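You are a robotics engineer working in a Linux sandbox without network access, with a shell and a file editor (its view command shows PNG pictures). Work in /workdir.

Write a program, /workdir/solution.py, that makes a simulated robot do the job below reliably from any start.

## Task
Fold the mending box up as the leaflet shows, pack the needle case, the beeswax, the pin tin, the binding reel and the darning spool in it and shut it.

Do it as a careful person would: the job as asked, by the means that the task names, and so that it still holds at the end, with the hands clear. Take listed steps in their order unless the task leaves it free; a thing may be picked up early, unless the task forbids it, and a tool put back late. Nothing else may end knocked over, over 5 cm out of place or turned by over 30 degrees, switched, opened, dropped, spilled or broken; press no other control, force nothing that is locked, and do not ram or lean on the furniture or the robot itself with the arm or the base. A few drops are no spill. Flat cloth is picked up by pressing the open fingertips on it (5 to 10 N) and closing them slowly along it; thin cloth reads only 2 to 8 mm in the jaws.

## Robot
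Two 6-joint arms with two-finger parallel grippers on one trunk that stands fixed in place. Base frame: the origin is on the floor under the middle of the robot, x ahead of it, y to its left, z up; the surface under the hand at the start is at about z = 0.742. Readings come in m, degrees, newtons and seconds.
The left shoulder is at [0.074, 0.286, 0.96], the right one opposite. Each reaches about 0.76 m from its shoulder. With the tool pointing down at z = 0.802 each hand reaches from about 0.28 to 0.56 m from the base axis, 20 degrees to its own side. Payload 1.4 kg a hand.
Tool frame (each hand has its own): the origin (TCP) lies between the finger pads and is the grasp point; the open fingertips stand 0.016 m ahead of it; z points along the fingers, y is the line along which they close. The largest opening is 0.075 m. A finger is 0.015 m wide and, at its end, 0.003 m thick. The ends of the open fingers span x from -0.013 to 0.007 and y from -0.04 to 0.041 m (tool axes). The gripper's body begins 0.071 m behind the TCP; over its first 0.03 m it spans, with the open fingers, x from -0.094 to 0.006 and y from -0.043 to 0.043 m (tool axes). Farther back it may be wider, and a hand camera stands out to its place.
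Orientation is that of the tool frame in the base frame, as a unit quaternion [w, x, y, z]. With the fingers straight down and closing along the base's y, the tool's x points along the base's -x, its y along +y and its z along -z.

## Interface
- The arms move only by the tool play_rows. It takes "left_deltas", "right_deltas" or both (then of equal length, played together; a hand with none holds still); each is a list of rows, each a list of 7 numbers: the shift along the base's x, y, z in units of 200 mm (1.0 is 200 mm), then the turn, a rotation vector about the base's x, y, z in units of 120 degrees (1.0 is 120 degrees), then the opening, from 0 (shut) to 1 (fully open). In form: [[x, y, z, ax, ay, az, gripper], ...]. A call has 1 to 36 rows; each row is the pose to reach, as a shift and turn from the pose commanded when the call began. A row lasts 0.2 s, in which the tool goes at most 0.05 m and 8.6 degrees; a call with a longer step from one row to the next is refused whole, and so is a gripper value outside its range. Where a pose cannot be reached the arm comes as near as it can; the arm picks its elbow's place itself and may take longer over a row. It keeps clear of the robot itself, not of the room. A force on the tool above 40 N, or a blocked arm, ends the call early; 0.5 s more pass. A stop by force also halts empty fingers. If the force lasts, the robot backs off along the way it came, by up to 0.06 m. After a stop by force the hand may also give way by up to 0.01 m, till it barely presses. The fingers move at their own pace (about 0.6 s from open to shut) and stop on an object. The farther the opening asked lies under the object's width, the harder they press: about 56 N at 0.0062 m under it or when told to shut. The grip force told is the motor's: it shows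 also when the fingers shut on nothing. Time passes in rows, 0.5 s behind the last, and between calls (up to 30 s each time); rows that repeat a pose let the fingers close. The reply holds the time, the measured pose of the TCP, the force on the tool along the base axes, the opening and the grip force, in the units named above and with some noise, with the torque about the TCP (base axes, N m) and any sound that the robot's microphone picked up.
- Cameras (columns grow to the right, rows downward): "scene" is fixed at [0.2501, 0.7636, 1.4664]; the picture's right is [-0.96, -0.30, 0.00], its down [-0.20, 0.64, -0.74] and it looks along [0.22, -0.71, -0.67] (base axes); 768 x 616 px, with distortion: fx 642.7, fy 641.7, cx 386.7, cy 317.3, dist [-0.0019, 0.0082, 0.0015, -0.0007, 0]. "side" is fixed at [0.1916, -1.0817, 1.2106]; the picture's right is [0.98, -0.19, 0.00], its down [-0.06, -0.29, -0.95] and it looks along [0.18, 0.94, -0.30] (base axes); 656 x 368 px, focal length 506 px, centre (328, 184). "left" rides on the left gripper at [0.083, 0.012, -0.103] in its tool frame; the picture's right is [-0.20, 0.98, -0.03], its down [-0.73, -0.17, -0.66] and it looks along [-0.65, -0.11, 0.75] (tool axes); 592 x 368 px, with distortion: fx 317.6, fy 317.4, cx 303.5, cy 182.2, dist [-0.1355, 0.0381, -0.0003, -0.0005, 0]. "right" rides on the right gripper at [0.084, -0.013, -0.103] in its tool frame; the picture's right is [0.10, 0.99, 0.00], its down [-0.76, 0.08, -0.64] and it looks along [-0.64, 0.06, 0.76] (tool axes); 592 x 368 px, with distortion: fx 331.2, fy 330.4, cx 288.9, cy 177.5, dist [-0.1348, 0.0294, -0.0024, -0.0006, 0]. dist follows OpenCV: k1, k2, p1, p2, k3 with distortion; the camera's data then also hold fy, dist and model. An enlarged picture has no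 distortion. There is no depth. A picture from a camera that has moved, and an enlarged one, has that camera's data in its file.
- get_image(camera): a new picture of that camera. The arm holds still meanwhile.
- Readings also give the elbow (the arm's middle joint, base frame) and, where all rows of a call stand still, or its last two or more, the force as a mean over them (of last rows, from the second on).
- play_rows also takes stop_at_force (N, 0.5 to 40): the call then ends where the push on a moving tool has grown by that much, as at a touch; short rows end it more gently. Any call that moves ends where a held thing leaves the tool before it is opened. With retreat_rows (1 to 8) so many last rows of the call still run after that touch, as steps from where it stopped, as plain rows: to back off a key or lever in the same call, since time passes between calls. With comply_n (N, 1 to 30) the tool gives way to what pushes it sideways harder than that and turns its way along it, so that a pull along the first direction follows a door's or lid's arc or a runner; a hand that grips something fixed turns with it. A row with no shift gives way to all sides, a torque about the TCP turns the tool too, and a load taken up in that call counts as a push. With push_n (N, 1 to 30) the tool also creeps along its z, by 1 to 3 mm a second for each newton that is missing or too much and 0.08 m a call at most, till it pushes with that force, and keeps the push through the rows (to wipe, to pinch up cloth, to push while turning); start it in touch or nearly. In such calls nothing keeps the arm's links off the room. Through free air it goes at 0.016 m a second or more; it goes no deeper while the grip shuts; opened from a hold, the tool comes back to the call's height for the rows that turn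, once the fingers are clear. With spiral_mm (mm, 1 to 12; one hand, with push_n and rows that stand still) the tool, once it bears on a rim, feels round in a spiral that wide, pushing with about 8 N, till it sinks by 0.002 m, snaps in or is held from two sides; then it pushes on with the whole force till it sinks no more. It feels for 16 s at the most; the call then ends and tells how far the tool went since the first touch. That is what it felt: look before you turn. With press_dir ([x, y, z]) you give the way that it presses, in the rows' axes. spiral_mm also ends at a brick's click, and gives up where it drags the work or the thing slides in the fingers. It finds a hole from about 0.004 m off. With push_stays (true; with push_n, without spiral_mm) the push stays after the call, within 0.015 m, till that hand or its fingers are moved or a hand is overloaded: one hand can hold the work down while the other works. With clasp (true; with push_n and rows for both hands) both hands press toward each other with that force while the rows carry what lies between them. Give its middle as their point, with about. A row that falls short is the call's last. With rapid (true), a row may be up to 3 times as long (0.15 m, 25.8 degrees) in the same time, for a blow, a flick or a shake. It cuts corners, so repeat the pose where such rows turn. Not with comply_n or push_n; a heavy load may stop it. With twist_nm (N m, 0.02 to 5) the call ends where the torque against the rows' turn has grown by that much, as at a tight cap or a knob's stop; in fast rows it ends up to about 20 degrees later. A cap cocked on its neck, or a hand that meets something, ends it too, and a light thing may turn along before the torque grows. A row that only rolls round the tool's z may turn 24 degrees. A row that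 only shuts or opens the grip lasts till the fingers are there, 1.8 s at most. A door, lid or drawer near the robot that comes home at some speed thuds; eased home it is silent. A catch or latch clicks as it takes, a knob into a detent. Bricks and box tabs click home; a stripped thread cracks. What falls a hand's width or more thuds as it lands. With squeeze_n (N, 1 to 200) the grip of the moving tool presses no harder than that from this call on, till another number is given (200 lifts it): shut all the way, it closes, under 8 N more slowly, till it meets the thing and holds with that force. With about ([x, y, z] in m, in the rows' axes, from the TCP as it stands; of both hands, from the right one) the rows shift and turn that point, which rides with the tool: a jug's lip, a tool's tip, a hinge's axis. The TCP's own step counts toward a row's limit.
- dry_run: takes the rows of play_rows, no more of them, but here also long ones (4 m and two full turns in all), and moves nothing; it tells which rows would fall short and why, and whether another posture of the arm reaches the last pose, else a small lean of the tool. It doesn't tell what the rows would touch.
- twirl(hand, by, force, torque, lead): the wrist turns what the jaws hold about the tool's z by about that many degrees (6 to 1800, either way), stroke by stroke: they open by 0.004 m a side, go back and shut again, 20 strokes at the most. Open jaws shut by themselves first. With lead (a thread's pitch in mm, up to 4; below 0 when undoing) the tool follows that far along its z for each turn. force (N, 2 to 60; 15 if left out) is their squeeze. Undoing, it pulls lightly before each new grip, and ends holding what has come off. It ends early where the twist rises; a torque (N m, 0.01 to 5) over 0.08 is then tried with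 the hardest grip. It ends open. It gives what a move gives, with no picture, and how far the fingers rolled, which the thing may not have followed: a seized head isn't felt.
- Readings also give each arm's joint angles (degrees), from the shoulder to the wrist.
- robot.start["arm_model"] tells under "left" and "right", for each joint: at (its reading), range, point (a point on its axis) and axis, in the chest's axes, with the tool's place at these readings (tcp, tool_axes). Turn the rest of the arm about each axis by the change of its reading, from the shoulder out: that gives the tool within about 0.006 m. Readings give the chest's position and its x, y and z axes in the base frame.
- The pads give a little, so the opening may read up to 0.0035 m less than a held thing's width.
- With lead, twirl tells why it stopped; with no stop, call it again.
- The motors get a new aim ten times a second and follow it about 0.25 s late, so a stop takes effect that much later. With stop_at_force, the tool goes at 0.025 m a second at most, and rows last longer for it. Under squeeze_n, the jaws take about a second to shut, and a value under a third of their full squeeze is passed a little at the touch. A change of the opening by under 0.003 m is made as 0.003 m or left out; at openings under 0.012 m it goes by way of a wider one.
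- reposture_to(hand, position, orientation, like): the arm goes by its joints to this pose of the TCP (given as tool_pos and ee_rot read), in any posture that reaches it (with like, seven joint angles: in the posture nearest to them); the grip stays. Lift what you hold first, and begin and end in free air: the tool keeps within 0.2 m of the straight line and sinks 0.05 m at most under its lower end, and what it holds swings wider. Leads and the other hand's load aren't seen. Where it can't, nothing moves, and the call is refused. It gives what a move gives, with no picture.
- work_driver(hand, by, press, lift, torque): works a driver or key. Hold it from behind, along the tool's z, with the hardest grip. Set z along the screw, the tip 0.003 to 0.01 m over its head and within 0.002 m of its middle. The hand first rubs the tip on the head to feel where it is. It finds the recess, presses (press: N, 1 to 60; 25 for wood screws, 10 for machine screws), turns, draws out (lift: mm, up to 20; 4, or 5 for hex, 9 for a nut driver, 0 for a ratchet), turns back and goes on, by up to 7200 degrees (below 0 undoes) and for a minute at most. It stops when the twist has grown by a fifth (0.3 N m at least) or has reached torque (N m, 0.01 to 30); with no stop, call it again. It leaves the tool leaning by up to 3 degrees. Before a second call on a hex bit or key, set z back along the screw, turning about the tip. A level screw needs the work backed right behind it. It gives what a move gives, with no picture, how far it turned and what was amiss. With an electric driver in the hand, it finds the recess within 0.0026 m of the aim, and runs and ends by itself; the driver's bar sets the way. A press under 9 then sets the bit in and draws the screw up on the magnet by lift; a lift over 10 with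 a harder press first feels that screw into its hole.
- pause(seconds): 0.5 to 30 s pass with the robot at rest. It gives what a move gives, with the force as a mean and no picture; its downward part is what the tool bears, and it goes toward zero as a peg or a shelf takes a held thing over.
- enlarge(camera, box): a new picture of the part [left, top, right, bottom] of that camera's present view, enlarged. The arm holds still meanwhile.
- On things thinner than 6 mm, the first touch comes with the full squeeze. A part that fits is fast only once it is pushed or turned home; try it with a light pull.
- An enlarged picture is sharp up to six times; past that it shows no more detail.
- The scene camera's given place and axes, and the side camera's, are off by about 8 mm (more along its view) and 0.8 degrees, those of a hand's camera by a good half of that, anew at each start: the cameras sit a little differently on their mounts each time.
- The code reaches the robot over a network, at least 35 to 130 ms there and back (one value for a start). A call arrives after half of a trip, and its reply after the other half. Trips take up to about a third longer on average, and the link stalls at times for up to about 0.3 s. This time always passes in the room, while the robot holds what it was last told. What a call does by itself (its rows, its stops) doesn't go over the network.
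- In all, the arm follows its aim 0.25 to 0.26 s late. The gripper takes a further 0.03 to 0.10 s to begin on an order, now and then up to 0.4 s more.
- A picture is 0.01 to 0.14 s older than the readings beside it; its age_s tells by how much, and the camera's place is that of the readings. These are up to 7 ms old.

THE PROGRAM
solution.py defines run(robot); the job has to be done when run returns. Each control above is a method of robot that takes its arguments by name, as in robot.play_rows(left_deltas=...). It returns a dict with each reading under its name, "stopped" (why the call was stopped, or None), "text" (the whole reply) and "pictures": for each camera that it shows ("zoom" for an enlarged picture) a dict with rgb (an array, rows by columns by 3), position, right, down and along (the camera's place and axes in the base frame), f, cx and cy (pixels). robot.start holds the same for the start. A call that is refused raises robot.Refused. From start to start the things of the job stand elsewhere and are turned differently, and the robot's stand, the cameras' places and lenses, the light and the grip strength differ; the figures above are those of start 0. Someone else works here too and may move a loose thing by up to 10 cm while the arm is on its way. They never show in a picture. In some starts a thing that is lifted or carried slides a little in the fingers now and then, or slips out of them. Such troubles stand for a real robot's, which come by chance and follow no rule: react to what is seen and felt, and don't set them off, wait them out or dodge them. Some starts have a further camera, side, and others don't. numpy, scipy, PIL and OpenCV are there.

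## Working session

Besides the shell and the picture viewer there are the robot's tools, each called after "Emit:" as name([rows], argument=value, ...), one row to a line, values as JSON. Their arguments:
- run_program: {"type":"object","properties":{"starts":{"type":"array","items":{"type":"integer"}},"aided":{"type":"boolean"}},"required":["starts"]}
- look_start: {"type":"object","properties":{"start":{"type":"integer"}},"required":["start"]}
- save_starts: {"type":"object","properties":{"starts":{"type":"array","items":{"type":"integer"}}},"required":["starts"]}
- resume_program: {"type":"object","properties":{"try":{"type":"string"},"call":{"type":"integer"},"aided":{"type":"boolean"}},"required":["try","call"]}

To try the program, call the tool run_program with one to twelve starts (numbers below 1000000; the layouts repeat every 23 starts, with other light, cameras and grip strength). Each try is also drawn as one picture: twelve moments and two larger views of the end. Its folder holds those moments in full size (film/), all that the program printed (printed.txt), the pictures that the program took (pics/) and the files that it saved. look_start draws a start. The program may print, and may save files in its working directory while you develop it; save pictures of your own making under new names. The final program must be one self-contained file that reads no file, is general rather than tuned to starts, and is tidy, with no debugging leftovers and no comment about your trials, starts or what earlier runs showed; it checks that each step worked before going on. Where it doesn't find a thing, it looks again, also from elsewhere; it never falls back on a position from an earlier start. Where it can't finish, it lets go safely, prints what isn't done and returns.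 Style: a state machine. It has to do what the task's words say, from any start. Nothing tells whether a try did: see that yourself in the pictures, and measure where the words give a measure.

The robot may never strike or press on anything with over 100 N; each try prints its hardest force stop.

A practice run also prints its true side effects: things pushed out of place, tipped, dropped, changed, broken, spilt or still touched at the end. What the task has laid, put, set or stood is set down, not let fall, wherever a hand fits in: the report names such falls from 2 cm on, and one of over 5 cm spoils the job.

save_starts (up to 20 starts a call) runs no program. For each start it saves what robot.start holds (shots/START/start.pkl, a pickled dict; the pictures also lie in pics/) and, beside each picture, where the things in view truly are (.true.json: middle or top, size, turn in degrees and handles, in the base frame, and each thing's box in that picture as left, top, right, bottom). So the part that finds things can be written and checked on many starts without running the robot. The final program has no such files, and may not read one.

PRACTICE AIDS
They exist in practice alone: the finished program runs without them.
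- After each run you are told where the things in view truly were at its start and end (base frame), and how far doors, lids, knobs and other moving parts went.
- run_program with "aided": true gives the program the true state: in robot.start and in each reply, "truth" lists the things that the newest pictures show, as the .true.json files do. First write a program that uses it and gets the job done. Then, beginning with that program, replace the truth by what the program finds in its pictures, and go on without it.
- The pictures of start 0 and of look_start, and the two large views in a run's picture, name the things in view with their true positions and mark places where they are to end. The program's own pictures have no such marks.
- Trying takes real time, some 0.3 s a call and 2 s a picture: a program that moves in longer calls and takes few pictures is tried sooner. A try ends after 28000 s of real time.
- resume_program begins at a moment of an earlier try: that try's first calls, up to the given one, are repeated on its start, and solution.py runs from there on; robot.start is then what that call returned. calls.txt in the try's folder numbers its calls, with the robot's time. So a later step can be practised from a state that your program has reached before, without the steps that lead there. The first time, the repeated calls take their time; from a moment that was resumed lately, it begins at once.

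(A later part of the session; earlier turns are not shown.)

Emit:
run_program(starts=[328,329,330,331,332,333,334,335,336,337])

```text
start 328: the program ran to its end; ended at 2171 s after 1248 calls; force stops 0; side effects: none; picture: runs/077_start328/film.png
truly, at the start (base frame, m): mending box middle [0.344, 0.243, 0.74], turned -102.0 degrees; needle case middle [0.4, -0.188, 0.756], turned -132.0 degrees; mending box inside top [0.346, 0.243, 0.742], turned -102.0 degrees; beeswax middle [0.408, -0.084, 0.757], turned 165.0 degrees; pin tin middle [0.487, -0.129, 0.758], turned 168.0 degrees; binding reel middle [0.539, -0.154, 0.758], turned -106.0 degrees; darning spool middle [0.471, -0.178, 0.763], turned -79.0 degrees; notions board middle [0.458, -0.152, 0.743], turned -99.0 degrees; mending box right side middle [0.32, 0.133, 0.74], turned to 0.0 degrees (shut 90.0, open 0.0); mending box right back ear middle [0.416, 0.112, 0.74], turned to 0.0 degrees (shut 90.0, open 0.0); mending box right front ear middle [0.222, 0.154, 0.74], turned to -0.0 degrees (shut 90.0, open 0.0); mending box back wall middle [0.44, 0.223, 0.74], turned to -0.0 degrees (shut 90.0, open 0.0); mending box front wall middle [0.248, 0.264, 0.74], turned to -0.0 degrees (shut 90.0, open 0.0); mending box wall top middle [0.224, 0.27, 0.74], turned to -0.0 degrees (shut 90.0, open 0.0); mending box right lid wing middle [0.512, 0.101, 0.74], turned to 0.0 degrees (shut 90.0, open 0.0); mending box inner wall middle [0.2, 0.275, 0.74], turned to 0.0 degrees (shut 90.0, open 0.0)
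truly, at the end (base frame, m): mending box middle [0.337, 0.124, 0.74], turned 25.0 degrees; needle case middle [0.393, 0.117, 0.75], turned -127.0 degrees; mending box inside top [0.337, 0.126, 0.742], turned 25.0 degrees; beeswax middle [0.374, 0.167, 0.752], turned 43.0 degrees; pin tin middle [0.334, 0.127, 0.752], turned 131.0 degrees; binding reel middle [0.286, 0.126, 0.752], turned -47.0 degrees; darning spool middle [0.305, 0.085, 0.757], turned -85.0 degrees; mending box lid middle [0.303, 0.197, 0.842], turned to 55.7 degrees (shut 90.0, open 0.0); mending box lid flap middle [0.32, 0.162, 0.916], turned to 50.6 degrees (shut 90.0, open 0.0); mending box left lid wing middle [0.23, 0.144, 0.84], turned to 82.9 degrees (shut 90.0, open 0.0); mending box right lid wing middle [0.391, 0.22, 0.84], turned to 82.9 degrees (shut 90.0, open 0.0); mending box back wall middle [0.299, 0.206, 0.757], turned to 52.7 degrees (shut 90.0, open 0.0); mending box left back ear middle [0.245, 0.161, 0.762], turned to 91.8 degrees (shut 90.0, open 0.0); mending box right back ear middle [0.367, 0.219, 0.762], turned to 91.4 degrees (shut 90.0, open 0.0)
truly, parts that move: mending box right side turns from 90 (shut) to 0 (open) degrees: 0 at the start, 0 to 142.8 on the way, 88.8 at the end; mending box right back ear turns from 90 (shut) to 0 (open) degrees: 0 at the start, -14.4 to 154.3 on the way, 91.4 at the end; mending box right front ear turns from 90 (shut) to 0 (open) degrees: -0 at the start, -11.4 to 147.8 on the way, 89.5 at the end; mending box back wall turns from 90 (shut) to 0 (open) degrees: -0 at the start, -1.3 to 90.7 on the way, 52.7 at the end; mending box front wall turns from 90 (shut) to 0 (open) degrees: -0 at the start, -0 to 90.8 on the way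, 89.3 at the end; mending box wall top turns from 90 (shut) to 0 (open) degrees: -0 at the start, -0 to 98.1 on the way, 83.6 at the end; mending box right lid wing turns from 90 (shut) to 0 (open) degrees: 0 at the start, 0 to 146.2 on the way, 82.9 at the end; mending box inner wall turns from 90 (shut) to 0 (open) degrees: 0 at the start, 0 to 109.7 on the way, 95.4 at the end
Not done: shut the lid.
Trouble in trying to raise the side walls: the fingers missed the card.
Trouble in trying to shut the lid: the card is jammed.

start 329: the program ran to its end; ended at 1643 s after 1016 calls; force stops 1, the hardest at 40 N; side effects: none; picture: runs/077_start329/film.png
truly, at the start (base frame, m): mending box middle [0.267, 0.282, 0.731], turned -81.0 degrees; needle case middle [0.397, -0.044, 0.748], turned -69.0 degrees; mending box inside top [0.268, 0.282, 0.733], turned -81.0 degrees; beeswax middle [0.364, 0.012, 0.749], turned 110.0 degrees; pin tin middle [0.454, 0.056, 0.749], turned -2.0 degrees; binding reel middle [0.54, 0.004, 0.749], turned -17.0 degrees; darning spool middle [0.476, -0.018, 0.755], turned -37.0 degrees; mending box right back ear middle [0.381, 0.186, 0.731], turned to 0.0 degrees (shut 90.0, open 0.0); mending box back wall middle [0.364, 0.297, 0.731], turned to 0.0 degrees (shut 90.0, open 0.0); mending box right side middle [0.284, 0.17, 0.731], turned to 0.0 degrees (shut 90.0, open 0.0); mending box right lid wing middle [0.474, 0.21, 0.731], turned to 0.0 degrees (shut 90.0, open 0.0); mending box lid middle [0.456, 0.312, 0.731], turned to 0.0 degrees (shut 90.0, open 0.0); mending box left back ear middle [0.346, 0.409, 0.731], turned to 0.0 degrees (shut 90.0, open 0.0); mending box front wall middle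 [0.17, 0.267, 0.731], turned to -0.0 degrees (shut 90.0, open 0.0); mending box left side middle [0.249, 0.394, 0.731], turned to -0.0 degrees (shut 90.0, open 0.0); mending box right front ear middle [0.185, 0.155, 0.731], turned to -0.0 degrees (shut 90.0, open 0.0)
truly, at the end (base frame, m): mending box middle [0.395, 0.287, 0.731], turned -145.0 degrees; needle case middle [0.454, 0.291, 0.741], turned -84.0 degrees; mending box inside top [0.396, 0.286, 0.733], turned -145.0 degrees; beeswax middle [0.376, 0.236, 0.743], turned 124.0 degrees; pin tin middle [0.343, 0.285, 0.743], turned 65.0 degrees; binding reel middle [0.396, 0.284, 0.742], turned 3.0 degrees; darning spool middle [0.422, 0.34, 0.749], turned -74.0 degrees; mending box wall top middle [0.354, 0.348, 0.775], turned to 80.2 degrees (shut 90.0, open 0.0); mending box right front ear middle [0.301, 0.311, 0.753], turned to 89.5 degrees (shut 90.0, open 0.0); mending box front wall middle [0.352, 0.351, 0.753], turned to 89.4 degrees (shut 90.0, open 0.0); mending box inner wall middle [0.356, 0.345, 0.755], turned to 98.8 degrees (shut 90.0, open 0.0); mending box lid flap middle [0.358, 0.341, 0.753], turned to 84.9 degrees (shut 90.0, open 0.0); mending box left front ear middle [0.407, 0.385, 0.753], turned to 89.5 degrees (shut 90.0, open 0.0); mending box lid middle [0.399, 0.282, 0.772], turned to 94.6 degrees (shut 90.0, open 0.0); mending box right side middle [0.32, 0.235, 0.753], turned to 89.5 degrees (shut 90.0, open 0.0); mending box right lid wing middle [0.326, 0.234, 0.756], turned to 88.4 degrees (shut 90.0, open 0.0)
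truly, parts that move: mending box right back ear turns from 90 (shut) to 0 (open) degrees: 0 at the start, -15.8 to 149.8 on the way, 89.5 at the end; mending box back wall turns from 90 (shut) to 0 (open) degrees: 0 at the start, -1.1 to 90.6 on the way, 87.2 at the end; mending box right side turns from 90 (shut) to 0 (open) degrees: 0 at the start, 0 to 144.4 on the way, 89.5 at the end; mending box right lid wing turns from 90 (shut) to 0 (open) degrees: 0 at the start, 0 to 149.4 on the way, 88.4 at the end; mending box lid turns from 90 (shut) to 0 (open) degrees: 0 at the start, -1.3 to 94.6 on the way, 94.6 at the end; mending box left back ear turns from 90 (shut) to 0 (open) degrees: 0 at the start, -17.3 to 151.2 on the way, 89.5 at the end; mending box front wall turns from 90 (shut) to 0 (open) degrees: -0 at the start, -0.7 to 90.8 on the way, 89.4 at the end; mending box left side turns from 90 (shut) to 0 (open) degrees: -0 at the start, -0.3 to 145 on the way, 89.5 at the end
The box is folded, packed and shut.

start 330: the program ran to its end; ended at 1886 s after 983 calls; force stops 0; side effects: none; picture: runs/077_start330/film.png
truly, at the start (base frame, m): mending box middle [0.408, 0.129, 0.736], turned -64.0 degrees; needle case middle [0.535, -0.249, 0.753], turned -27.0 degrees; mending box inside top [0.409, 0.13, 0.737], turned -64.0 degrees; beeswax middle [0.44, -0.25, 0.754], turned -24.0 degrees; pin tin middle [0.453, -0.158, 0.754], turned -81.0 degrees; binding reel middle [0.528, -0.1, 0.753], turned -142.0 degrees; darning spool middle [0.55, -0.164, 0.759], turned -143.0 degrees; mending box inner wall middle [0.275, 0.065, 0.736], turned to -0.0 degrees (shut 90.0, open 0.0); mending box wall top middle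 [0.297, 0.075, 0.736], turned to -0.0 degrees (shut 90.0, open 0.0); mending box front wall middle [0.319, 0.086, 0.736], turned to -0.0 degrees (shut 90.0, open 0.0); mending box left front ear middle [0.268, 0.187, 0.736], turned to -0.0 degrees (shut 90.0, open 0.0); mending box right front ear middle [0.367, -0.016, 0.736], turned to -0.0 degrees (shut 90.0, open 0.0); mending box left side middle [0.358, 0.231, 0.736], turned to 0.0 degrees (shut 90.0, open 0.0); mending box right side middle [0.457, 0.027, 0.736], turned to 0.0 degrees (shut 90.0, open 0.0); mending box back wall middle [0.496, 0.172, 0.736], turned to -0.0 degrees (shut 90.0, open 0.0); mending box left back ear middle [0.446, 0.273, 0.736], turned to 0.0 degrees (shut 90.0, open 0.0)
truly, at the end (base frame, m): mending box middle [0.374, 0.166, 0.736], turned -145.0 degrees; needle case middle [0.361, 0.112, 0.747], turned -27.0 degrees; mending box inside top [0.375, 0.165, 0.737], turned -145.0 degrees; pin tin middle [0.435, 0.168, 0.748], turned 180.0 degrees; binding reel middle [0.375, 0.162, 0.747], turned -165.0 degrees; darning spool middle [0.322, 0.162, 0.753], turned 161.0 degrees; mending box wall top middle [0.332, 0.227, 0.779], turned to 82.8 degrees (shut 90.0, open 0.0)
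truly, parts that move: mending box inner wall turns from 90 (shut) to 0 (open) degrees: -0 at the start, -0 to 110 on the way, 96.2 at the end; mending box wall top turns from 90 (shut) to 0 (open) degrees: -0 at the start, -0 to 98 on the way, 82.8 at the end; mending box front wall turns from 90 (shut) to 0 (open) degrees: -0 at the start, -0 to 90.8 on the way, 89.4 at the end; mending box left front ear turns from 90 (shut) to 0 (open) degrees: -0 at the start, -20.5 to 155.2 on the way, 89.5 at the end; mending box right front ear turns from 90 (shut) to 0 (open) degrees: -0 at the start, -13.3 to 147.4 on the way, 89.5 at the end; mending box left side turns from 90 (shut) to 0 (open) degrees: 0 at the start, 0 to 145 on the way, 89.5 at the end; mending box right side turns from 90 (shut) to 0 (open) degrees: 0 at the start, 0 to 143.2 on the way, 89.5 at the end; mending box back wall turns from 90 (shut) to 0 (open) degrees: -0 at the start, -1.1 to 90.7 on the way, 87.2 at the end
The box is folded, packed and shut.

start 331: the program ran to its end; ended at 1519 s after 854 calls; force stops 0; side effects: none; picture: runs/077_start331/film.png
truly, at the start (base frame, m): mending box middle [0.411, 0.292, 0.735], turned 23.0 degrees; needle case middle [0.473, -0.258, 0.752], turned -101.0 degrees; mending box inside top [0.41, 0.294, 0.736], turned 23.0 degrees; beeswax middle [0.405, -0.215, 0.752], turned 174.0 degrees; pin tin middle [0.515, -0.092, 0.752], turned 23.0 degrees; binding reel middle [0.43, -0.17, 0.752], turned -26.0 degrees; darning spool middle [0.522, -0.192, 0.756], turned -88.0 degrees; notions board middle [0.473, -0.181, 0.738], turned -19.0 degrees; mending box left front ear middle [0.346, 0.155, 0.735], turned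 to -0.0 degrees (shut 90.0, open 0.0); mending box left side middle [0.307, 0.247, 0.735], turned to 0.0 degrees (shut 90.0, open 0.0); mending box wall top middle [0.459, 0.179, 0.735], turned to -0.0 degrees (shut 90.0, open 0.0); mending box front wall middle [0.449, 0.202, 0.735], turned to -0.0 degrees (shut 90.0, open 0.0); mending box inner wall middle [0.469, 0.156, 0.735], turned to 0.0 degrees (shut 90.0, open 0.0); mending box left back ear middle [0.268, 0.337, 0.735], turned to 0.0 degrees (shut 90.0, open 0.0); mending box back wall middle [0.372, 0.382, 0.735], turned to -0.0 degrees (shut 90.0, open 0.0); mending box right front ear middle [0.554, 0.244, 0.735], turned to -0.0 degrees (shut 90.0, open 0.0)
truly, at the end (base frame, m): mending box middle [0.348, 0.076, 0.735], turned -14.0 degrees; needle case middle [0.387, 0.042, 0.746], turned -135.0 degrees; mending box inside top [0.348, 0.077, 0.736], turned -14.0 degrees; beeswax middle [0.402, 0.097, 0.747], turned 135.0 degrees; pin tin middle [0.345, 0.079, 0.747], turned 99.0 degrees; binding reel middle [0.31, 0.116, 0.747], turned -143.0 degrees; darning spool middle [0.294, 0.066, 0.751], turned 4.0 degrees; mending box left back ear middle [0.301, 0.164, 0.757], turned to 89.3 degrees (shut 90.0, open 0.0); mending box back wall middle [0.367, 0.151, 0.757], turned to 87.1 degrees (shut 90.0, open 0.0); mending box left lid wing middle [0.264, 0.102, 0.76], turned to 87.4 degrees (shut 90.0, open 0.0); mending box left side middle [0.259, 0.099, 0.757], turned to 89.4 degrees (shut 90.0, open 0.0); mending box lid middle [0.349, 0.083, 0.776], turned to 94.3 degrees (shut 90.0, open 0.0)
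truly, parts that move: mending box left front ear turns from 90 (shut) to 0 (open) degrees: -0 at the start, -17.4 to 149.2 on the way, 89.5 at the end; mending box left side turns from 90 (shut) to 0 (open) degrees: 0 at the start, -0.9 to 143.8 on the way, 89.4 at the end; mending box wall top turns from 90 (shut) to 0 (open) degrees: -0 at the start, -0 to 98.1 on the way, 80.4 at the end; mending box front wall turns from 90 (shut) to 0 (open) degrees: -0 at the start, -0 to 90.9 on the way, 89.4 at the end; mending box inner wall turns from 90 (shut) to 0 (open) degrees: 0 at the start, 0 to 108.9 on the way, 98.5 at the end; mending box left back ear turns from 90 (shut) to 0 (open) degrees: 0 at the start, -14.5 to 149.6 on the way, 89.3 at the end; mending box back wall turns from 90 (shut) to 0 (open) degrees: -0 at the start, -1.2 to 90.6 on the way, 87.1 at the end; mending box right front ear turns from 90 (shut) to 0 (open) degrees: -0 at the start, -7.3 to 154 on the way, 89.5 at the end
The box is folded, packed and shut.

start 332: the program ran to its end; ended at 296 s after 142 calls; force stops 0; side effects: none; picture: runs/077_start332/film.png
truly, at the start (base frame, m): mending box middle [0.317, 0.232, 0.734], turned -84.0 degrees; needle case middle [0.552, -0.022, 0.751], turned -51.0 degrees; mending box inside top [0.319, 0.232, 0.736], turned -84.0 degrees; beeswax middle [0.541, -0.077, 0.752], turned -2.0 degrees; pin tin middle [0.478, -0.106, 0.752], turned -105.0 degrees; binding reel middle [0.379, -0.046, 0.751], turned -17.0 degrees; darning spool middle [0.479, 0.012, 0.757], turned -45.0 degrees; mending box back wall middle [0.415, 0.243, 0.734], turned to -0.0 degrees (shut 90.0, open 0.0); mending box right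 side middle [0.33, 0.12, 0.734], turned to 0.0 degrees (shut 90.0, open 0.0); mending box front wall middle [0.219, 0.221, 0.734], turned to -0.0 degrees (shut 90.0, open 0.0); mending box right back ear middle [0.426, 0.131, 0.734], turned to 0.0 degrees (shut 90.0, open 0.0); mending box left side middle [0.304, 0.345, 0.734], turned to 0.0 degrees (shut 90.0, open 0.0); mending box wall top middle [0.195, 0.218, 0.734], turned to -0.0 degrees (shut 90.0, open 0.0); mending box right front ear middle [0.23, 0.109, 0.734], turned to -0.0 degrees (shut 90.0, open 0.0); mending box left back ear middle [0.402, 0.355, 0.734], turned to 0.0 degrees (shut 90.0, open 0.0); mending box inner wall middle [0.17, 0.216, 0.734], turned to -0.0 degrees (shut 90.0, open 0.0)
truly, at the end (base frame, m): mending box middle [0.35, 0.193, 0.734], turned -65.0 degrees; needle case middle [0.552, -0.022, 0.751], turned -51.0 degrees; mending box inside top [0.352, 0.194, 0.736], turned -65.0 degrees; beeswax middle [0.541, -0.078, 0.752], turned -2.0 degrees; pin tin middle [0.478, -0.106, 0.752], turned -105.0 degrees; binding reel middle [0.379, -0.046, 0.751], turned -17.0 degrees; darning spool middle [0.479, 0.012, 0.757], turned -45.0 degrees; mending box left side middle [0.303, 0.293, 0.745], turned to 31.2 degrees (shut 90.0, open 0.0); mending box left front ear middle [0.212, 0.25, 0.745], turned to -0.0 degrees (shut 90.0, open 0.0); mending box left back ear middle [0.391, 0.327, 0.756], turned to 29.9 degrees (shut 90.0, open 0.0); mending box left lid wing middle [0.481, 0.37, 0.734], turned to 0.0 degrees (shut 90.0, open 0.0); mending box front wall middle [0.261, 0.151, 0.734], turned to 0.1 degrees (shut 90.0, open 0.0); mending box wall top middle [0.239, 0.141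, 0.734], turned to 0.0 degrees (shut 90.0, open 0.0); mending box inner wall middle [0.217, 0.13, 0.734], turned to 0.0 degrees (shut 90.0, open 0.0); mending box back wall middle [0.439, 0.235, 0.734], turned to -0.0 degrees (shut 90.0, open 0.0)
truly, parts that move: mending box back wall turns from 90 (shut) to 0 (open) degrees: -0 at the start, -0.1 to -0 on the way, -0 at the end; mending box right side turns from 90 (shut) to 0 (open) degrees: 0 at the start, 0 to 0.2 on the way, 0.2 at the end; mending box front wall turns from 90 (shut) to 0 (open) degrees: -0 at the start, -0 to 0.1 on the way, 0.1 at the end; mending box right back ear turns from 90 (shut) to 0 (open) degrees: 0 at the start, 0 to 1.3 on the way, 1.3 at the end; mending box left side turns from 90 (shut) to 0 (open) degrees: 0 at the start, 0 to 66.6 on the way, 31.2 at the end; mending box wall top turns from 90 (shut) to 0 (open) degrees: -0 at the start, -0 to -0 on the way, 0 at the end; mending box right front ear turns from 90 (shut) to 0 (open) degrees: -0 at the start, -0 to 0.1 on the way, 0.1 at the end; mending box left back ear turns from 90 (shut) to 0 (open) degrees: 0 at the start, 0 to 65.1 on the way, 29.9 at the end
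Not done: raise the side walls, fold in the ears, raise the front wall, square the side walls, lock the front wall, press the tabs home, raise the back wall, fold the wings and the flap, pack the items, shut the lid.
Trouble in trying to raise the side walls: there is no room for the hands.

start 333: the program ran to its end; ended at 1562 s after 879 calls; force stops 0; side effects: none; picture: runs/077_start333/film.png
truly, at the start (base frame, m): mending box middle [0.456, 0.195, 0.739], turned 23.0 degrees; needle case middle [0.401, -0.169, 0.756], turned -127.0 degrees; mending box inside top [0.456, 0.197, 0.741], turned 23.0 degrees; beeswax middle [0.445, -0.09, 0.756], turned -89.0 degrees; pin tin middle [0.504, -0.153, 0.757], turned 37.0 degrees; binding reel middle [0.549, -0.236, 0.756], turned -59.0 degrees; darning spool middle [0.472, -0.214, 0.762], turned 128.0 degrees; mending box left side middle [0.352, 0.151, 0.739], turned to 0.0 degrees (shut 90.0, open 0.0); mending box left front ear middle [0.391, 0.059, 0.739], turned to -0.0 degrees (shut 90.0, open 0.0); mending box left back ear middle [0.314, 0.241, 0.739], turned to 0.0 degrees (shut 90.0, open 0.0); mending box front wall middle [0.495, 0.105, 0.739], turned to -0.0 degrees (shut 90.0, open 0.0); mending box back wall middle [0.418, 0.286, 0.739], turned to -0.0 degrees (shut 90.0, open 0.0); mending box wall top middle [0.504, 0.082, 0.739], turned to -0.0 degrees (shut 90.0, open 0.0); mending box left lid wing middle [0.286, 0.334, 0.739], turned to 0.0 degrees (shut 90.0, open 0.0); mending box inner wall middle [0.514, 0.059, 0.739], turned to 0.0 degrees (shut 90.0, open 0.0); mending box lid middle [0.382, 0.371, 0.739], turned to 0.0 degrees (shut 90.0, open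 0.0)
truly, at the end (base frame, m): mending box middle [0.381, 0.218, 0.739], turned -145.0 degrees; needle case middle [0.44, 0.215, 0.75], turned -115.0 degrees; mending box inside top [0.382, 0.217, 0.741], turned -145.0 degrees; beeswax middle [0.407, 0.269, 0.751], turned -145.0 degrees; pin tin middle [0.38, 0.215, 0.752], turned 146.0 degrees; binding reel middle [0.325, 0.217, 0.751], turned -12.0 degrees; darning spool middle [0.355, 0.168, 0.757], turned 57.0 degrees; mending box wall top middle [0.339, 0.278, 0.783], turned to 82.8 degrees (shut 90.0, open 0.0); mending box front wall middle [0.337, 0.281, 0.761], turned to 89.4 degrees (shut 90.0, open 0.0); mending box inner wall middle [0.341, 0.275, 0.762], turned to 96.2 degrees (shut 90.0, open 0.0); mending box right front ear middle [0.286, 0.241, 0.761], turned to 89.5 degrees (shut 90.0, open 0.0); mending box lid flap middle [0.344, 0.271, 0.762], turned to 85.3 degrees (shut 90.0, open 0.0); mending box left front ear middle [0.392, 0.315, 0.761], turned to 89.5 degrees (shut 90.0, open 0.0); mending box lid middle [0.385, 0.212, 0.781], turned to 94.3 degrees (shut 90.0, open 0.0); mending box right side middle [0.306, 0.165, 0.761], turned to 89.4 degrees (shut 90.0, open 0.0); mending box right lid wing middle [0.312, 0.164, 0.764], turned to 87.4 degrees (shut 90.0, open 0.0)
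truly, parts that move: mending box left side turns from 90 (shut) to 0 (open) degrees: 0 at the start, -0.7 to 142.8 on the way, 89.4 at the end; mending box left front ear turns from 90 (shut) to 0 (open) degrees: -0 at the start, -0.9 to 154 on the way, 89.5 at the end; mending box left back ear turns from 90 (shut) to 0 (open) degrees: 0 at the start, -11.7 to 148.1 on the way, 89.4 at the end; mending box front wall turns from 90 (shut) to 0 (open) degrees: -0 at the start, -0 to 91.1 on the way, 89.4 at the end; mending box back wall turns from 90 (shut) to 0 (open) degrees: -0 at the start, -1 to 90.6 on the way, 87.1 at the end; mending box wall top turns from 90 (shut) to 0 (open) degrees: -0 at the start, -0 to 98 on the way, 82.8 at the end; mending box left lid wing turns from 90 (shut) to 0 (open) degrees: 0 at the start, 0 to 149 on the way, 88.3 at the end; mending box inner wall turns from 90 (shut) to 0 (open) degrees: 0 at the start, 0 to 109 on the way, 96.2 at the end
The box is folded, packed and shut.

start 334: the program ran to its end; ended at 1622 s after 911 calls; force stops 0; side effects: none; picture: runs/077_start334/film.png
truly, at the start (base frame, m): mending box middle [0.426, 0.171, 0.733], turned 3.0 degrees; needle case middle [0.516, -0.272, 0.751], turned -38.0 degrees; mending box inside top [0.426, 0.172, 0.735], turned 3.0 degrees; beeswax middle [0.582, -0.306, 0.751], turned -44.0 degrees; pin tin middle [0.568, -0.16, 0.752], turned -144.0 degrees; binding reel middle [0.49, -0.198, 0.751], turned -115.0 degrees; darning spool middle [0.578, -0.217, 0.757], turned -13.0 degrees; mending box left front ear middle [0.318, 0.065, 0.733], turned to -0.0 degrees (shut 90.0, open 0.0); mending box left side middle [0.313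, 0.166, 0.733], turned to 0.0 degrees (shut 90.0, open 0.0); mending box front wall middle [0.43, 0.073, 0.733], turned to -0.0 degrees (shut 90.0, open 0.0); mending box wall top middle [0.432, 0.048, 0.733], turned to -0.0 degrees (shut 90.0, open 0.0); mending box inner wall middle [0.433, 0.023, 0.733], turned to 0.0 degrees (shut 90.0, open 0.0); mending box left back ear middle [0.309, 0.263, 0.733], turned to 0.0 degrees (shut 90.0, open 0.0); mending box back wall middle [0.422, 0.269, 0.733], turned to -0.0 degrees (shut 90.0, open 0.0); mending box right front ear middle [0.543, 0.076, 0.733], turned to -0.0 degrees (shut 90.0, open 0.0); mending box right side middle [0.539, 0.176, 0.733], turned to 0.0 degrees (shut 90.0, open 0.0)
truly, at the end (base frame, m): mending box middle [0.372, 0.171, 0.733], turned -156.0 degrees; needle case middle [0.429, 0.16, 0.745], turned 23.0 degrees; mending box inside top [0.373, 0.169, 0.735], turned -156.0 degrees; beeswax middle [0.372, 0.167, 0.745], turned 53.0 degrees; pin tin middle [0.342, 0.123, 0.745], turned -151.0 degrees; binding reel middle [0.402, 0.21, 0.744], turned -166.0 degrees; darning spool middle [0.32, 0.179, 0.751], turned 115.0 degrees; mending box right front ear middle [0.284, 0.212, 0.755], turned to 89.5 degrees (shut 90.0, open 0.0); mending box wall top middle [0.343, 0.238, 0.777], turned to 81.7 degrees (shut 90.0, open 0.0); mending box front wall middle [0.341, 0.241, 0.755], turned to 89.4 degrees (shut 90.0, open 0.0); mending box inner wall middle [0.344, 0.234, 0.756], turned to 97.3 degrees (shut 90.0, open 0.0); mending box lid flap middle [0.346, 0.23, 0.755], turned to 85.0 degrees (shut 90.0, open 0.0)
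truly, parts that move: mending box left front ear turns from 90 (shut) to 0 (open) degrees: -0 at the start, -7.4 to 157.1 on the way, 89.5 at the end; mending box left side turns from 90 (shut) to 0 (open) degrees: 0 at the start, -0.2 to 144.4 on the way, 89.5 at the end; mending box front wall turns from 90 (shut) to 0 (open) degrees: -0 at the start, -0.6 to 91.1 on the way, 89.4 at the end; mending box wall top turns from 90 (shut) to 0 (open) degrees: -0 at the start, -0 to 97.8 on the way, 81.7 at the end; mending box inner wall turns from 90 (shut) to 0 (open) degrees: 0 at the start, 0 to 108.2 on the way, 97.3 at the end; mending box left back ear turns from 90 (shut) to 0 (open) degrees: 0 at the start, -15.6 to 148.7 on the way, 89.6 at the end; mending box back wall turns from 90 (shut) to 0 (open) degrees: -0 at the start, -1.2 to 90.6 on the way, 87.2 at the end; mending box right front ear turns from 90 (shut) to 0 (open) degrees: -0 at the start, -14.1 to 153.6 on the way, 89.5 at the end
The box is folded, packed and shut.

start 335: the program ran to its end; ended at 1590 s after 876 calls; force stops 0; side effects: none; picture: runs/077_start335/film.png
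truly, at the start (base frame, m): mending box middle [0.473, 0.153, 0.747], turned 33.0 degrees; needle case middle [0.399, -0.18, 0.763], turned 40.0 degrees; mending box inside top [0.472, 0.155, 0.748], turned 33.0 degrees; beeswax middle [0.412, -0.118, 0.764], turned -24.0 degrees; pin tin middle [0.474, -0.137, 0.764], turned -2.0 degrees; binding reel middle [0.525, -0.177, 0.764], turned -115.0 degrees; darning spool middle [0.453, -0.211, 0.768], turned -62.0 degrees; mending box left side middle [0.379, 0.091, 0.747], turned to 0.0 degrees (shut 90.0, open 0.0); mending box left back ear middle [0.325, 0.173, 0.747], turned to 0.0 degrees (shut 90.0, open 0.0); mending box left front ear middle [0.434, 0.007, 0.747], turned to -0.0 degrees (shut 90.0, open 0.0); mending box left lid wing middle [0.28, 0.258, 0.747], turned to 0.0 degrees (shut 90.0, open 0.0); mending box back wall middle [0.419, 0.235, 0.747], turned to -0.0 degrees (shut 90.0, open 0.0); mending box front wall middle [0.527, 0.071, 0.747], turned to -0.0 degrees (shut 90.0, open 0.0); mending box wall top middle [0.541, 0.05, 0.747], turned to -0.0 degrees (shut 90.0, open 0.0); mending box lid middle [0.368, 0.313, 0.747], turned to -0.0 degrees (shut 90.0, open 0.0); notions board middle [0.459, -0.164, 0.75], turned -94.0 degrees
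truly, at the end (base frame, m): mending box middle [0.381, 0.047, 0.747], turned 31.0 degrees; needle case middle [0.434, 0.049, 0.757], turned 121.0 degrees; mending box inside top [0.38, 0.048, 0.748], turned 31.0 degrees; beeswax middle [0.405, 0.095, 0.758], turned 151.0 degrees; pin tin middle [0.391, 0.024, 0.758], turned 29.0 degrees; binding reel middle [0.324, 0.048, 0.758], turned -95.0 degrees; darning spool middle [0.355, 0.0, 0.762], turned -166.0 degrees
truly, parts that move: mending box left side turns from 90 (shut) to 0 (open) degrees: 0 at the start, -0.5 to 144 on the way, 89.6 at the end; mending box left back ear turns from 90 (shut) to 0 (open) degrees: 0 at the start, -14.1 to 147.9 on the way, 89.7 at the end; mending box left front ear turns from 90 (shut) to 0 (open) degrees: -0 at the start, -5.8 to 157.3 on the way, 89.5 at the end; mending box left lid wing turns from 90 (shut) to 0 (open) degrees: 0 at the start, 0 to 149.2 on the way, 88.8 at the end; mending box back wall turns from 90 (shut) to 0 (open) degrees: -0 at the start, -1 to 90.6 on the way, 87.7 at the end; mending box front wall turns from 90 (shut) to 0 (open) degrees: -0 at the start, -0 to 90.9 on the way, 89.4 at the end; mending box wall top turns from 90 (shut) to 0 (open) degrees: -0 at the start, -0 to 98.3 on the way, 81.9 at the end; mending box lid turns from 90 (shut) to 0 (open) degrees: -0 at the start, -1.6 to 94.9 on the way, 94.9 at the end
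The box is folded, packed and shut.

start 336: the program ran to its end; ended at 1663 s after 932 calls; force stops 1, the hardest at 40 N; side effects: none; picture: runs/077_start336/film.png
truly, at the start (base frame, m): mending box middle [0.38, 0.154, 0.745], turned -36.0 degrees; needle case middle [0.476, -0.129, 0.76], turned -119.0 degrees; mending box inside top [0.381, 0.156, 0.746], turned -36.0 degrees; beeswax middle [0.421, -0.1, 0.762], turned 120.0 degrees; pin tin middle [0.404, -0.264, 0.763], turned 38.0 degrees; binding reel middle [0.463, -0.225, 0.761], turned 106.0 degrees; darning spool middle [0.368, -0.212, 0.766], turned 19.0 degrees; mending box front wall middle [0.322, 0.075, 0.745], turned to -0.0 degrees (shut 90.0, open 0.0); mending box wall top middle [0.307, 0.055, 0.745], turned to -0.0 degrees (shut 90.0, open 0.0); mending box inner wall middle [0.293, 0.035, 0.745], turned to 0.0 degrees (shut 90.0, open 0.0); mending box left front ear middle [0.23, 0.14, 0.745], turned to -0.0 degrees (shut 90.0, open 0.0); mending box left side middle [0.289, 0.221, 0.745], turned to 0.0 degrees (shut 90.0, open 0.0); mending box right front ear middle [0.412, 0.006, 0.745], turned to -0.0 degrees (shut 90.0, open 0.0); mending box right side middle [0.472, 0.087, 0.745], turned to 0.0 degrees (shut 90.0, open 0.0); mending box back wall middle [0.439, 0.233, 0.745], turned to -0.0 degrees (shut 90.0, open 0.0); notions board middle [0.432, -0.185, 0.748], turned 160.0 degrees
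truly, at the end (base frame, m): mending box middle [0.357, 0.119, 0.745], turned -149.0 degrees; needle case middle [0.36, 0.111, 0.755], turned -147.0 degrees; mending box inside top [0.358, 0.117, 0.746], turned -149.0 degrees; beeswax middle [0.308, 0.118, 0.756], turned 91.0 degrees; pin tin middle [0.383, 0.167, 0.758], turned 159.0 degrees; binding reel middle [0.331, 0.065, 0.756], turned -163.0 degrees; darning spool middle [0.412, 0.116, 0.761], turned -85.0 degrees; mending box wall top middle [0.32, 0.182, 0.788], turned to 91.2 degrees (shut 90.0, open 0.0); mending box front wall middle [0.318, 0.185, 0.767], turned to 89.3 degrees (shut 90.0, open 0.0); mending box left front ear middle [0.375, 0.215, 0.767], turned to 89.5 degrees (shut 90.0, open 0.0); mending box inner wall middle [0.322, 0.179, 0.767], turned to 87.8 degrees (shut 90.0, open 0.0); mending box lid flap middle [0.324, 0.175, 0.765], turned to 84.4 degrees (shut 90.0, open 0.0); mending box right front ear middle [0.264, 0.149, 0.767], turned to 89.5 degrees (shut 90.0, open 0.0); mending box lid middle [0.361, 0.113, 0.785], turned to 95.1 degrees (shut 90.0, open 0.0)
truly, parts that move: mending box front wall turns from 90 (shut) to 0 (open) degrees: -0 at the start, -0.3 to 90.8 on the way, 89.3 at the end; mending box wall top turns from 90 (shut) to 0 (open) degrees: -0 at the start, -0 to 98.3 on the way, 91.2 at the end; mending box inner wall turns from 90 (shut) to 0 (open) degrees: 0 at the start, 0 to 110.3 on the way, 87.8 at the end; mending box left front ear turns from 90 (shut) to 0 (open) degrees: -0 at the start, -7.3 to 149 on the way, 89.5 at the end; mending box left side turns from 90 (shut) to 0 (open) degrees: 0 at the start, 0 to 144.3 on the way, 89.6 at the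 end; mending box right front ear turns from 90 (shut) to 0 (open) degrees: -0 at the start, -1.1 to 151.8 on the way, 89.5 at the end; mending box right side turns from 90 (shut) to 0 (open) degrees: 0 at the start, -0.4 to 142.9 on the way, 89.6 at the end; mending box back wall turns from 90 (shut) to 0 (open) degrees: -0 at the start, -1.1 to 90.6 on the way, 87.2 at the end
The box is folded, packed and shut.

start 337: the program ran to its end; ended at 1526 s after 890 calls; force stops 0; side effects: none; picture: runs/077_start337/film.png
truly, at the start (base frame, m): mending box middle [0.429, 0.131, 0.738], turned -84.0 degrees; needle case middle [0.561, -0.161, 0.755], turned -140.0 degrees; mending box inside top [0.431, 0.131, 0.74], turned -84.0 degrees; beeswax middle [0.521, -0.253, 0.755], turned -96.0 degrees; pin tin middle [0.437, -0.237, 0.756], turned -166.0 degrees; binding reel middle [0.414, -0.116, 0.756], turned 93.0 degrees; darning spool middle [0.47, -0.139, 0.76], turned 156.0 degrees; mending box inner wall middle [0.282, 0.115, 0.738], turned to 0.0 degrees (shut 90.0, open 0.0); mending box right front ear middle [0.342, 0.008, 0.738], turned to -0.0 degrees (shut 90.0, open 0.0); mending box wall top middle [0.307, 0.117, 0.738], turned to -0.0 degrees (shut 90.0, open 0.0); mending box front wall middle [0.331, 0.12, 0.738], turned to -0.0 degrees (shut 90.0, open 0.0); notions board middle [0.486, -0.185, 0.741], turned 50.0 degrees; mending box right side middle [0.442, 0.019, 0.738], turned to 0.0 degrees (shut 90.0, open 0.0); mending box left front ear middle [0.317, 0.232, 0.738], turned to -0.0 degrees (shut 90.0, open 0.0); mending box left side middle [0.416, 0.244, 0.738], turned to 0.0 degrees (shut 90.0, open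 0.0); mending box right back ear middle [0.539, 0.03, 0.738], turned to 0.0 degrees (shut 90.0, open 0.0)
truly, at the end (base frame, m): mending box middle [0.418, 0.214, 0.738], turned -139.0 degrees; needle case middle [0.369, 0.205, 0.749], turned -139.0 degrees; mending box inside top [0.419, 0.212, 0.74], turned -139.0 degrees; beeswax middle [0.403, 0.16, 0.749], turned -139.0 degrees; pin tin middle [0.421, 0.213, 0.75], turned 129.0 degrees; binding reel middle [0.475, 0.22, 0.75], turned -121.0 degrees; darning spool middle [0.433, 0.263, 0.754], turned -117.0 degrees; mending box wall top middle [0.37, 0.269, 0.782], turned to 80.7 degrees (shut 90.0, open 0.0); mending box front wall middle [0.368, 0.272, 0.76], turned to 89.4 degrees (shut 90.0, open 0.0); mending box inner wall middle [0.373, 0.266, 0.761], turned to 98.2 degrees (shut 90.0, open 0.0); mending box right front ear middle [0.321, 0.227, 0.76], turned to 89.5 degrees (shut 90.0, open 0.0); mending box lid flap middle [0.376, 0.263, 0.76], turned to 85.2 degrees (shut 90.0, open 0.0); mending box left front ear middle [0.419, 0.311, 0.76], turned to 89.5 degrees (shut 90.0, open 0.0); mending box lid middle [0.423, 0.208, 0.78], turned to 94.4 degrees (shut 90.0, open 0.0); mending box right side middle [0.349, 0.153, 0.76], turned to 89.4 degrees (shut 90.0, open 0.0); mending box right lid wing middle [0.355, 0.153, 0.763], turned to 88.3 degrees (shut 90.0, open 0.0)
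truly, parts that move: mending box inner wall turns from 90 (shut) to 0 (open) degrees: 0 at the start, 0 to 108.8 on the way, 98.2 at the end; mending box right front ear turns from 90 (shut) to 0 (open) degrees: -0 at the start, -10.1 to 146.5 on the way, 89.5 at the end; mending box wall top turns from 90 (shut) to 0 (open) degrees: -0 at the start, -0 to 97.7 on the way, 80.7 at the end; mending box front wall turns from 90 (shut) to 0 (open) degrees: -0 at the start, -0 to 90.9 on the way, 89.4 at the end; mending box right side turns from 90 (shut) to 0 (open) degrees: 0 at the start, 0 to 142.2 on the way, 89.4 at the end; mending box left front ear turns from 90 (shut) to 0 (open) degrees: -0 at the start, -20.6 to 153.8 on the way, 89.5 at the end; mending box left side turns from 90 (shut) to 0 (open) degrees: 0 at the start, 0 to 145.1 on the way, 89.4 at the end; mending box right back ear turns from 90 (shut) to 0 (open) degrees: 0 at the start, -13.1 to 156.4 on the way, 89.5 at the end
The box is folded, packed and shut.
```

```bash
cd /workdir; cat src/plan.py | grep -v '#D$'
```

```text
class Repertoire:
    """All the ways of one step, as arrays, with what each leaves between the hand and the carton."""

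    def __init__(self, box, step):
        made = [(option, *step.script(box, **option)) for option in step.options]
        made = [m for m in made if m[2] < 1]
        self.box, self.step, self.options, self.cost = box, step, [m[0] for m in made], np.array([m[2] for m in made])
        self.ways = [m[1] for m in made]
        self.T, self.gap, self.push = (np.array([[getattr(s, field) for s in way] for way in self.ways]) for field in ('T', 'gap', 'push'))
        self.known = {}

    def hand_ease(self, arm, k):
        """1 or more where the hand has ample room beside the carton and over the table; 0 where it has none."""
        if (arm, k) not in self.known:
            B = arm.hand_balls(self.T[k], self.gap[k])
            gaps = panel_gaps(np.array([s.box.stack for s in self.ways[k]]), B)
            gaps[:, :FINGERS] += np.array([[name in s.touch for name in NAMES] for s in self.ways[k]])[:, None]
            gaps = np.minimum(gaps.min(2), B[..., 2] - B[..., 3] - self.box.T[2, 3] + (np.arange(B.shape[1]) < PADS) * 0.008)
            self.known[arm, k] = min(gaps[:, :PADS].min() / 0.003, gaps[:, PADS:].min() / 0.012)
        return self.known[arm, k]

    def raised(self, k):
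        """Where the carton's edges swing up high in one of the ways."""
        if k not in self.known:
            P = np.array([s.box.outline()[::5] for s in self.ways[k]])
            self.known[k] = P[P[..., 2] > np.maximum(P[0, :, 2] + 0.01, self.box.T[2, 3] + 0.05)]
        return self.known[k]


PLACES = np.moveaxis(np.mgrid[0.22:0.55:0.02, 0:0.45:0.02, -217.5:76:7.5], 0, -1)
Plan = namedtuple('Plan', 'merit arm step option pin swept')


class Planner(Watcher):
    """Chooses an arm and a way for a step, and a place where the other hand can hold the carton down meanwhile."""

    setbacks = 0

    def offers(self, stock, M, arm, least):
        """The ways that an arm can take with the carton moved by M, the likeliest first. Setbacks shuffle them, so that tries differ."""
        reached = arm.reach(M @ stock.T)
        leaned = reached + arm.lean(reached, stock.push @ M[:3, :3].T)
        eases = np.minimum(np.minimum(arm.spare(reached), arm.spare(leaned)).min(1) / (10 * DEG), 1)
        if stock.step.script is not picking:  # Without a look from the hand, a stretched arm is not exact enough.
            eases = np.minimum(eases, np.maximum(4 * arm.amends(reached)[1].min(1) - 3, 0.28))
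        eases -= (eases - 0.25) * min(0.2 * self.setbacks, 0.7) * np.random.default_rng((self.setbacks, len(arm.side))).random(len(eases))
        smooth = np.abs(np.diff(reached, axis=1)).max((1, 2)) < 70 * DEG
        for k in sorted(np.where((eases > 0.25) & smooth)[0], key=lambda k: stock.cost[k] - eases[k]):
            bound, ease, Q, sent = eases[k] - stock.cost[k], eases[k], reached[k], leaned[k]
            if bound < least:
                return
            ease = min(ease, stock.hand_ease(arm, k), 1)
            if ease > max(0.25, least + stock.cost[k]):
                B = np.array([arm.balls(q, stock.gap[k]) for q in (Q, sent)])
                links, P = B[0, :, :LINKS], apply(M, stock.raised(k))
                low = min(panel_gaps(M @ np.array([s.box.stack for s in stock.ways[k]]), links).min(),
                          (links[..., 2] - links[..., 3]).min() - self.table)
                swing = np.minimum(P[:, 0] - 0.14, lookup(self.ground.tall, P)).min(initial=1)
                ease = min(ease, min(self.room(arm, B[0]).min() - 0.01, self.own_room(arm, B[1]).min() - 0.01, low, swing) / 0.02)
                if ease > max(0.25, least + stock.cost[k]):
                    yield bound, ease, k, np.concatenate(B)

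    def pins(self, arm, box, force, spots):
        """Postures in which shut fingertips can press the carton down, the room they have, and their balls."""
        rows = np.array(list(itertools.product(range(len(spots)), (0, 20, 35, 50), (-35, 0, 35), (-100, -50, 0, 50, 100))))
        P = apply(box.T, np.c_[spots, np.full(len(spots), 1.5)] * MM)[rows[:, 0]]
        yaw = np.arctan2(*(P - arm.base)[:, 1::-1].T)
        T = arm.chain(np.c_[-arm.mirror * yaw, 0 * yaw, 0 * yaw, (rows[:, 1:] * (-1, 1, 1) + (180, 90, 0)) * DEG])[0]
        T[:, :3, 3] = P - T[:, :3, :3] @ TIP - UP * ((blade(np.eye(4), 0) - TIP) @ T[:, 2, :3].T).min(0)[:, None]
        Q, above = arm.reach(T), arm.reach(pose(p=0.04 * UP) @ T)
        sent = Q + arm.lean(Q, -force * UP)
        ease = np.min([arm.spare(q) / (10 * DEG) for q in (Q, sent, above)] + [2.4 - 1.7 * np.abs((sent - Q) / MOST_LEAN).max(1)], 0)
        T, Q, sent, ease = (a[ease > 0.25] for a in (T, Q, sent, ease))
        B = np.stack([arm.balls(Q, 0.0), arm.balls(sent, 0.0)], 1)
        if len(B):
            gaps = panel_gaps(box.stack, B[:, 0])
            gaps[:, LINKS:LINKS + PADS, 0] = 1
            room = np.minimum(self.room(arm, B[:, 0]), self.own_room(arm, B[:, 1]))
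            inside = lookup(self.ground.edge, T[:, :3, 3])
            ease = np.min([ease, (np.minimum(room, inside - 0.01) - 0.01) / 0.02, gaps.min((1, 2)) / 0.016 - 0.15,
                           1.3 * -T[:, 2, 2] - 0.2], 0)
        best = np.argsort(-ease)[:(ease > 0.25).sum()]
        return T[best], ease[best], B[best]

    def plan(self, stock, M=np.eye(4), least=-1.0, enough=9.0, arms=None, avoid=None):
        """The best plan, or None. Its merit is over `least`; the search ends at one that has `enough`."""
        best = None
        for arm in (arms or self.arms) if stock.ways else ():
            pins = None
            for bound, ease, k, B in itertools.islice(self.offers(stock, M, arm, least), 8 if stock.step.pin else None):
                if best and best.merit >= min(bound, enough):
                    break
                pin, swept = None, bulk(B[::2]).reshape(-1, 4)
                if avoid is not None:
                    ease = min(ease, (ball_gap(swept, avoid) - 0.008) / 0.025)
                if stock.step.pin:
                    pins = T, pin_ease, P = pins or self.pins(self.other(arm), stock.box.placed(M @ stock.box.T), *stock.step.pin)
                    between = ball_gap(bulk(P).reshape(len(P), -1, 4), swept) if len(T) else -np.ones(1)
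                    if between.max() < -0.06:
                        break
                    likely = np.argsort(-np.minimum(pin_ease, between / 0.03))[:4]
                    both = np.minimum(pin_ease[likely], (ball_gap(P[likely], B.reshape(-1, 4)).min(1) - 0.012) / 0.025)
                    ease, pin = min(ease, both.max()), T[likely[both.argmax()]]
                if ease > 0.25 and ease - stock.cost[k] > least:
                    least = ease - stock.cost[k]
                    best = Plan(least, arm, stock.step, stock.options[k], pin, swept)
        return best

    def duet(self, lead, seconds, *terms):
        """Plans for one arm to take the lead, and the other one the rest while it keeps clear of the first; or None."""
        firsts = filter(None, (self.plan(lead, *terms, arms=[arm]) for arm in self.arms))
        return best_team([first] + [self.plan(stock, *terms, arms=[self.other(first.arm)], avoid=first.swept) for stock in seconds]
                         for first in firsts)

    def elbow_room(self, places):
        """For each place, how far the carton would be from what stands about, and its tray from the table's edge."""
        def spread(local):
            x, y = level_axes(places[..., 2] * DEG)
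            return places[..., None, :] * (1, 1, 0) + local[:, :1] * x[..., None, :] + local[:, 1:2] * y[..., None, :]

        local = apply(inv(self.box.T), self.box.outline()[::5])
        P, loose = spread(local), [np.linalg.norm(CELLS - item.T[:2, 3], axis=2) - 0.03 for item in self.loose_items()]
        tiers = np.minimum.accumulate([self.ground.tall - 0.01, np.min([self.ground.tall] + loose, 0), self.ground.board])
        about = np.select([local[:, 2] > 0.055, local[:, 2] > 0.02], [lookup(tier, P) for tier in tiers[:2]], lookup(tiers[2], P))
        room = np.minimum(about, P[..., 0] - np.where(local[:, 2] > 0.03, 0.14, 0.08)).min(-1)
        return np.minimum(room, lookup(self.ground.edge, spread(np.array(mirrored((0.07, -0.1), (0.07, 0.1))))).min(-1) + 0.02)

    def better_place(self, team_at, turning):
        """A route for the carton to a place where the work is easy; after setbacks tighter places count too.

        `team_at(M, least, enough)` gives the plans for the carton moved by M.
        """
        here = vec(*self.box.T[:2, 3], wrap(heading(self.box.T) + 1.2) / DEG - 1.2 / DEG)
        node = start = np.unravel_index(np.linalg.norm((PLACES - here) / (0.02, 0.02, 7.5), axis=3).argmin(), PLACES.shape[:3])
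        places = PLACES + (here - PLACES[start]) * (0, 0, 1)
        room = np.where(turning | (np.arange(places.shape[2]) == start[2]), self.elbow_room(places), -1)
        toll = np.maximum(0.025 - room, 0) ** 2 * 8000
        effort, hop = np.full(room.shape, 1e6), np.linalg.norm(np.mgrid[-1:2, -1:2, -1:2], axis=0)
        effort[start] = 0
        for _ in range(70):
            effort = np.minimum(effort, ndimage.grey_erosion(effort, structure=-hop, mode='nearest') + toll)
        stride, needed = 1 + (turning and not self.setbacks), max(0.018 - 0.007 * self.setbacks, 0)
        best, likely = -0.8, np.argwhere((room > needed) & (np.indices(room.shape)[:2] % stride == 0).all(0))
        for k in sorted(map(tuple, likely), key=lambda k: effort[k]):
            least, merit = max(best + 0.015 * effort[k] + 0.05, -0.1), 0.7
            for turn in (0, -4, 4):
                team = least < merit and team_at(self.place(places[k] + (0, 0, turn)) @ inv(self.box.T), least, merit)
                merit = min(merit, worth(team))
            if merit > least:
                best, node = merit - 0.015 * effort[k], k
        route = []
        while node != start:
            route.append(places[node])
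            around = [tuple(np.clip(np.add(node, d), 0, np.subtract(room.shape, 1))) for d in itertools.product((-1, 0, 1), repeat=3)]
            node = min((k for k in around if k != node), key=lambda k: effort[k] + math.dist(k, node))
        route = np.array([here] + route[::-1])
        route[1:-1] = (route[:-2] + route[1:-1] + route[2:]) / 3
        return [self.place(p) for p in route[:0:-2][::-1]]

    def place(self, where):
        return pose(rot(UP * where[2] * DEG), (*where[:2], self.table + THICK / 2))


def worth(team):
    return min(plan.merit for plan in team) if team and all(team) else -9


def best_team(teams):
    return max((team for team in teams if worth(team) > -9), key=worth, default=None)


def bulk(B):
    """The few balls that make up most of an arm."""
    return B[..., np.r_[5:LINKS, LINKS + PADS:B.shape[-2]:4, LINKS, -7, -6], :]
```

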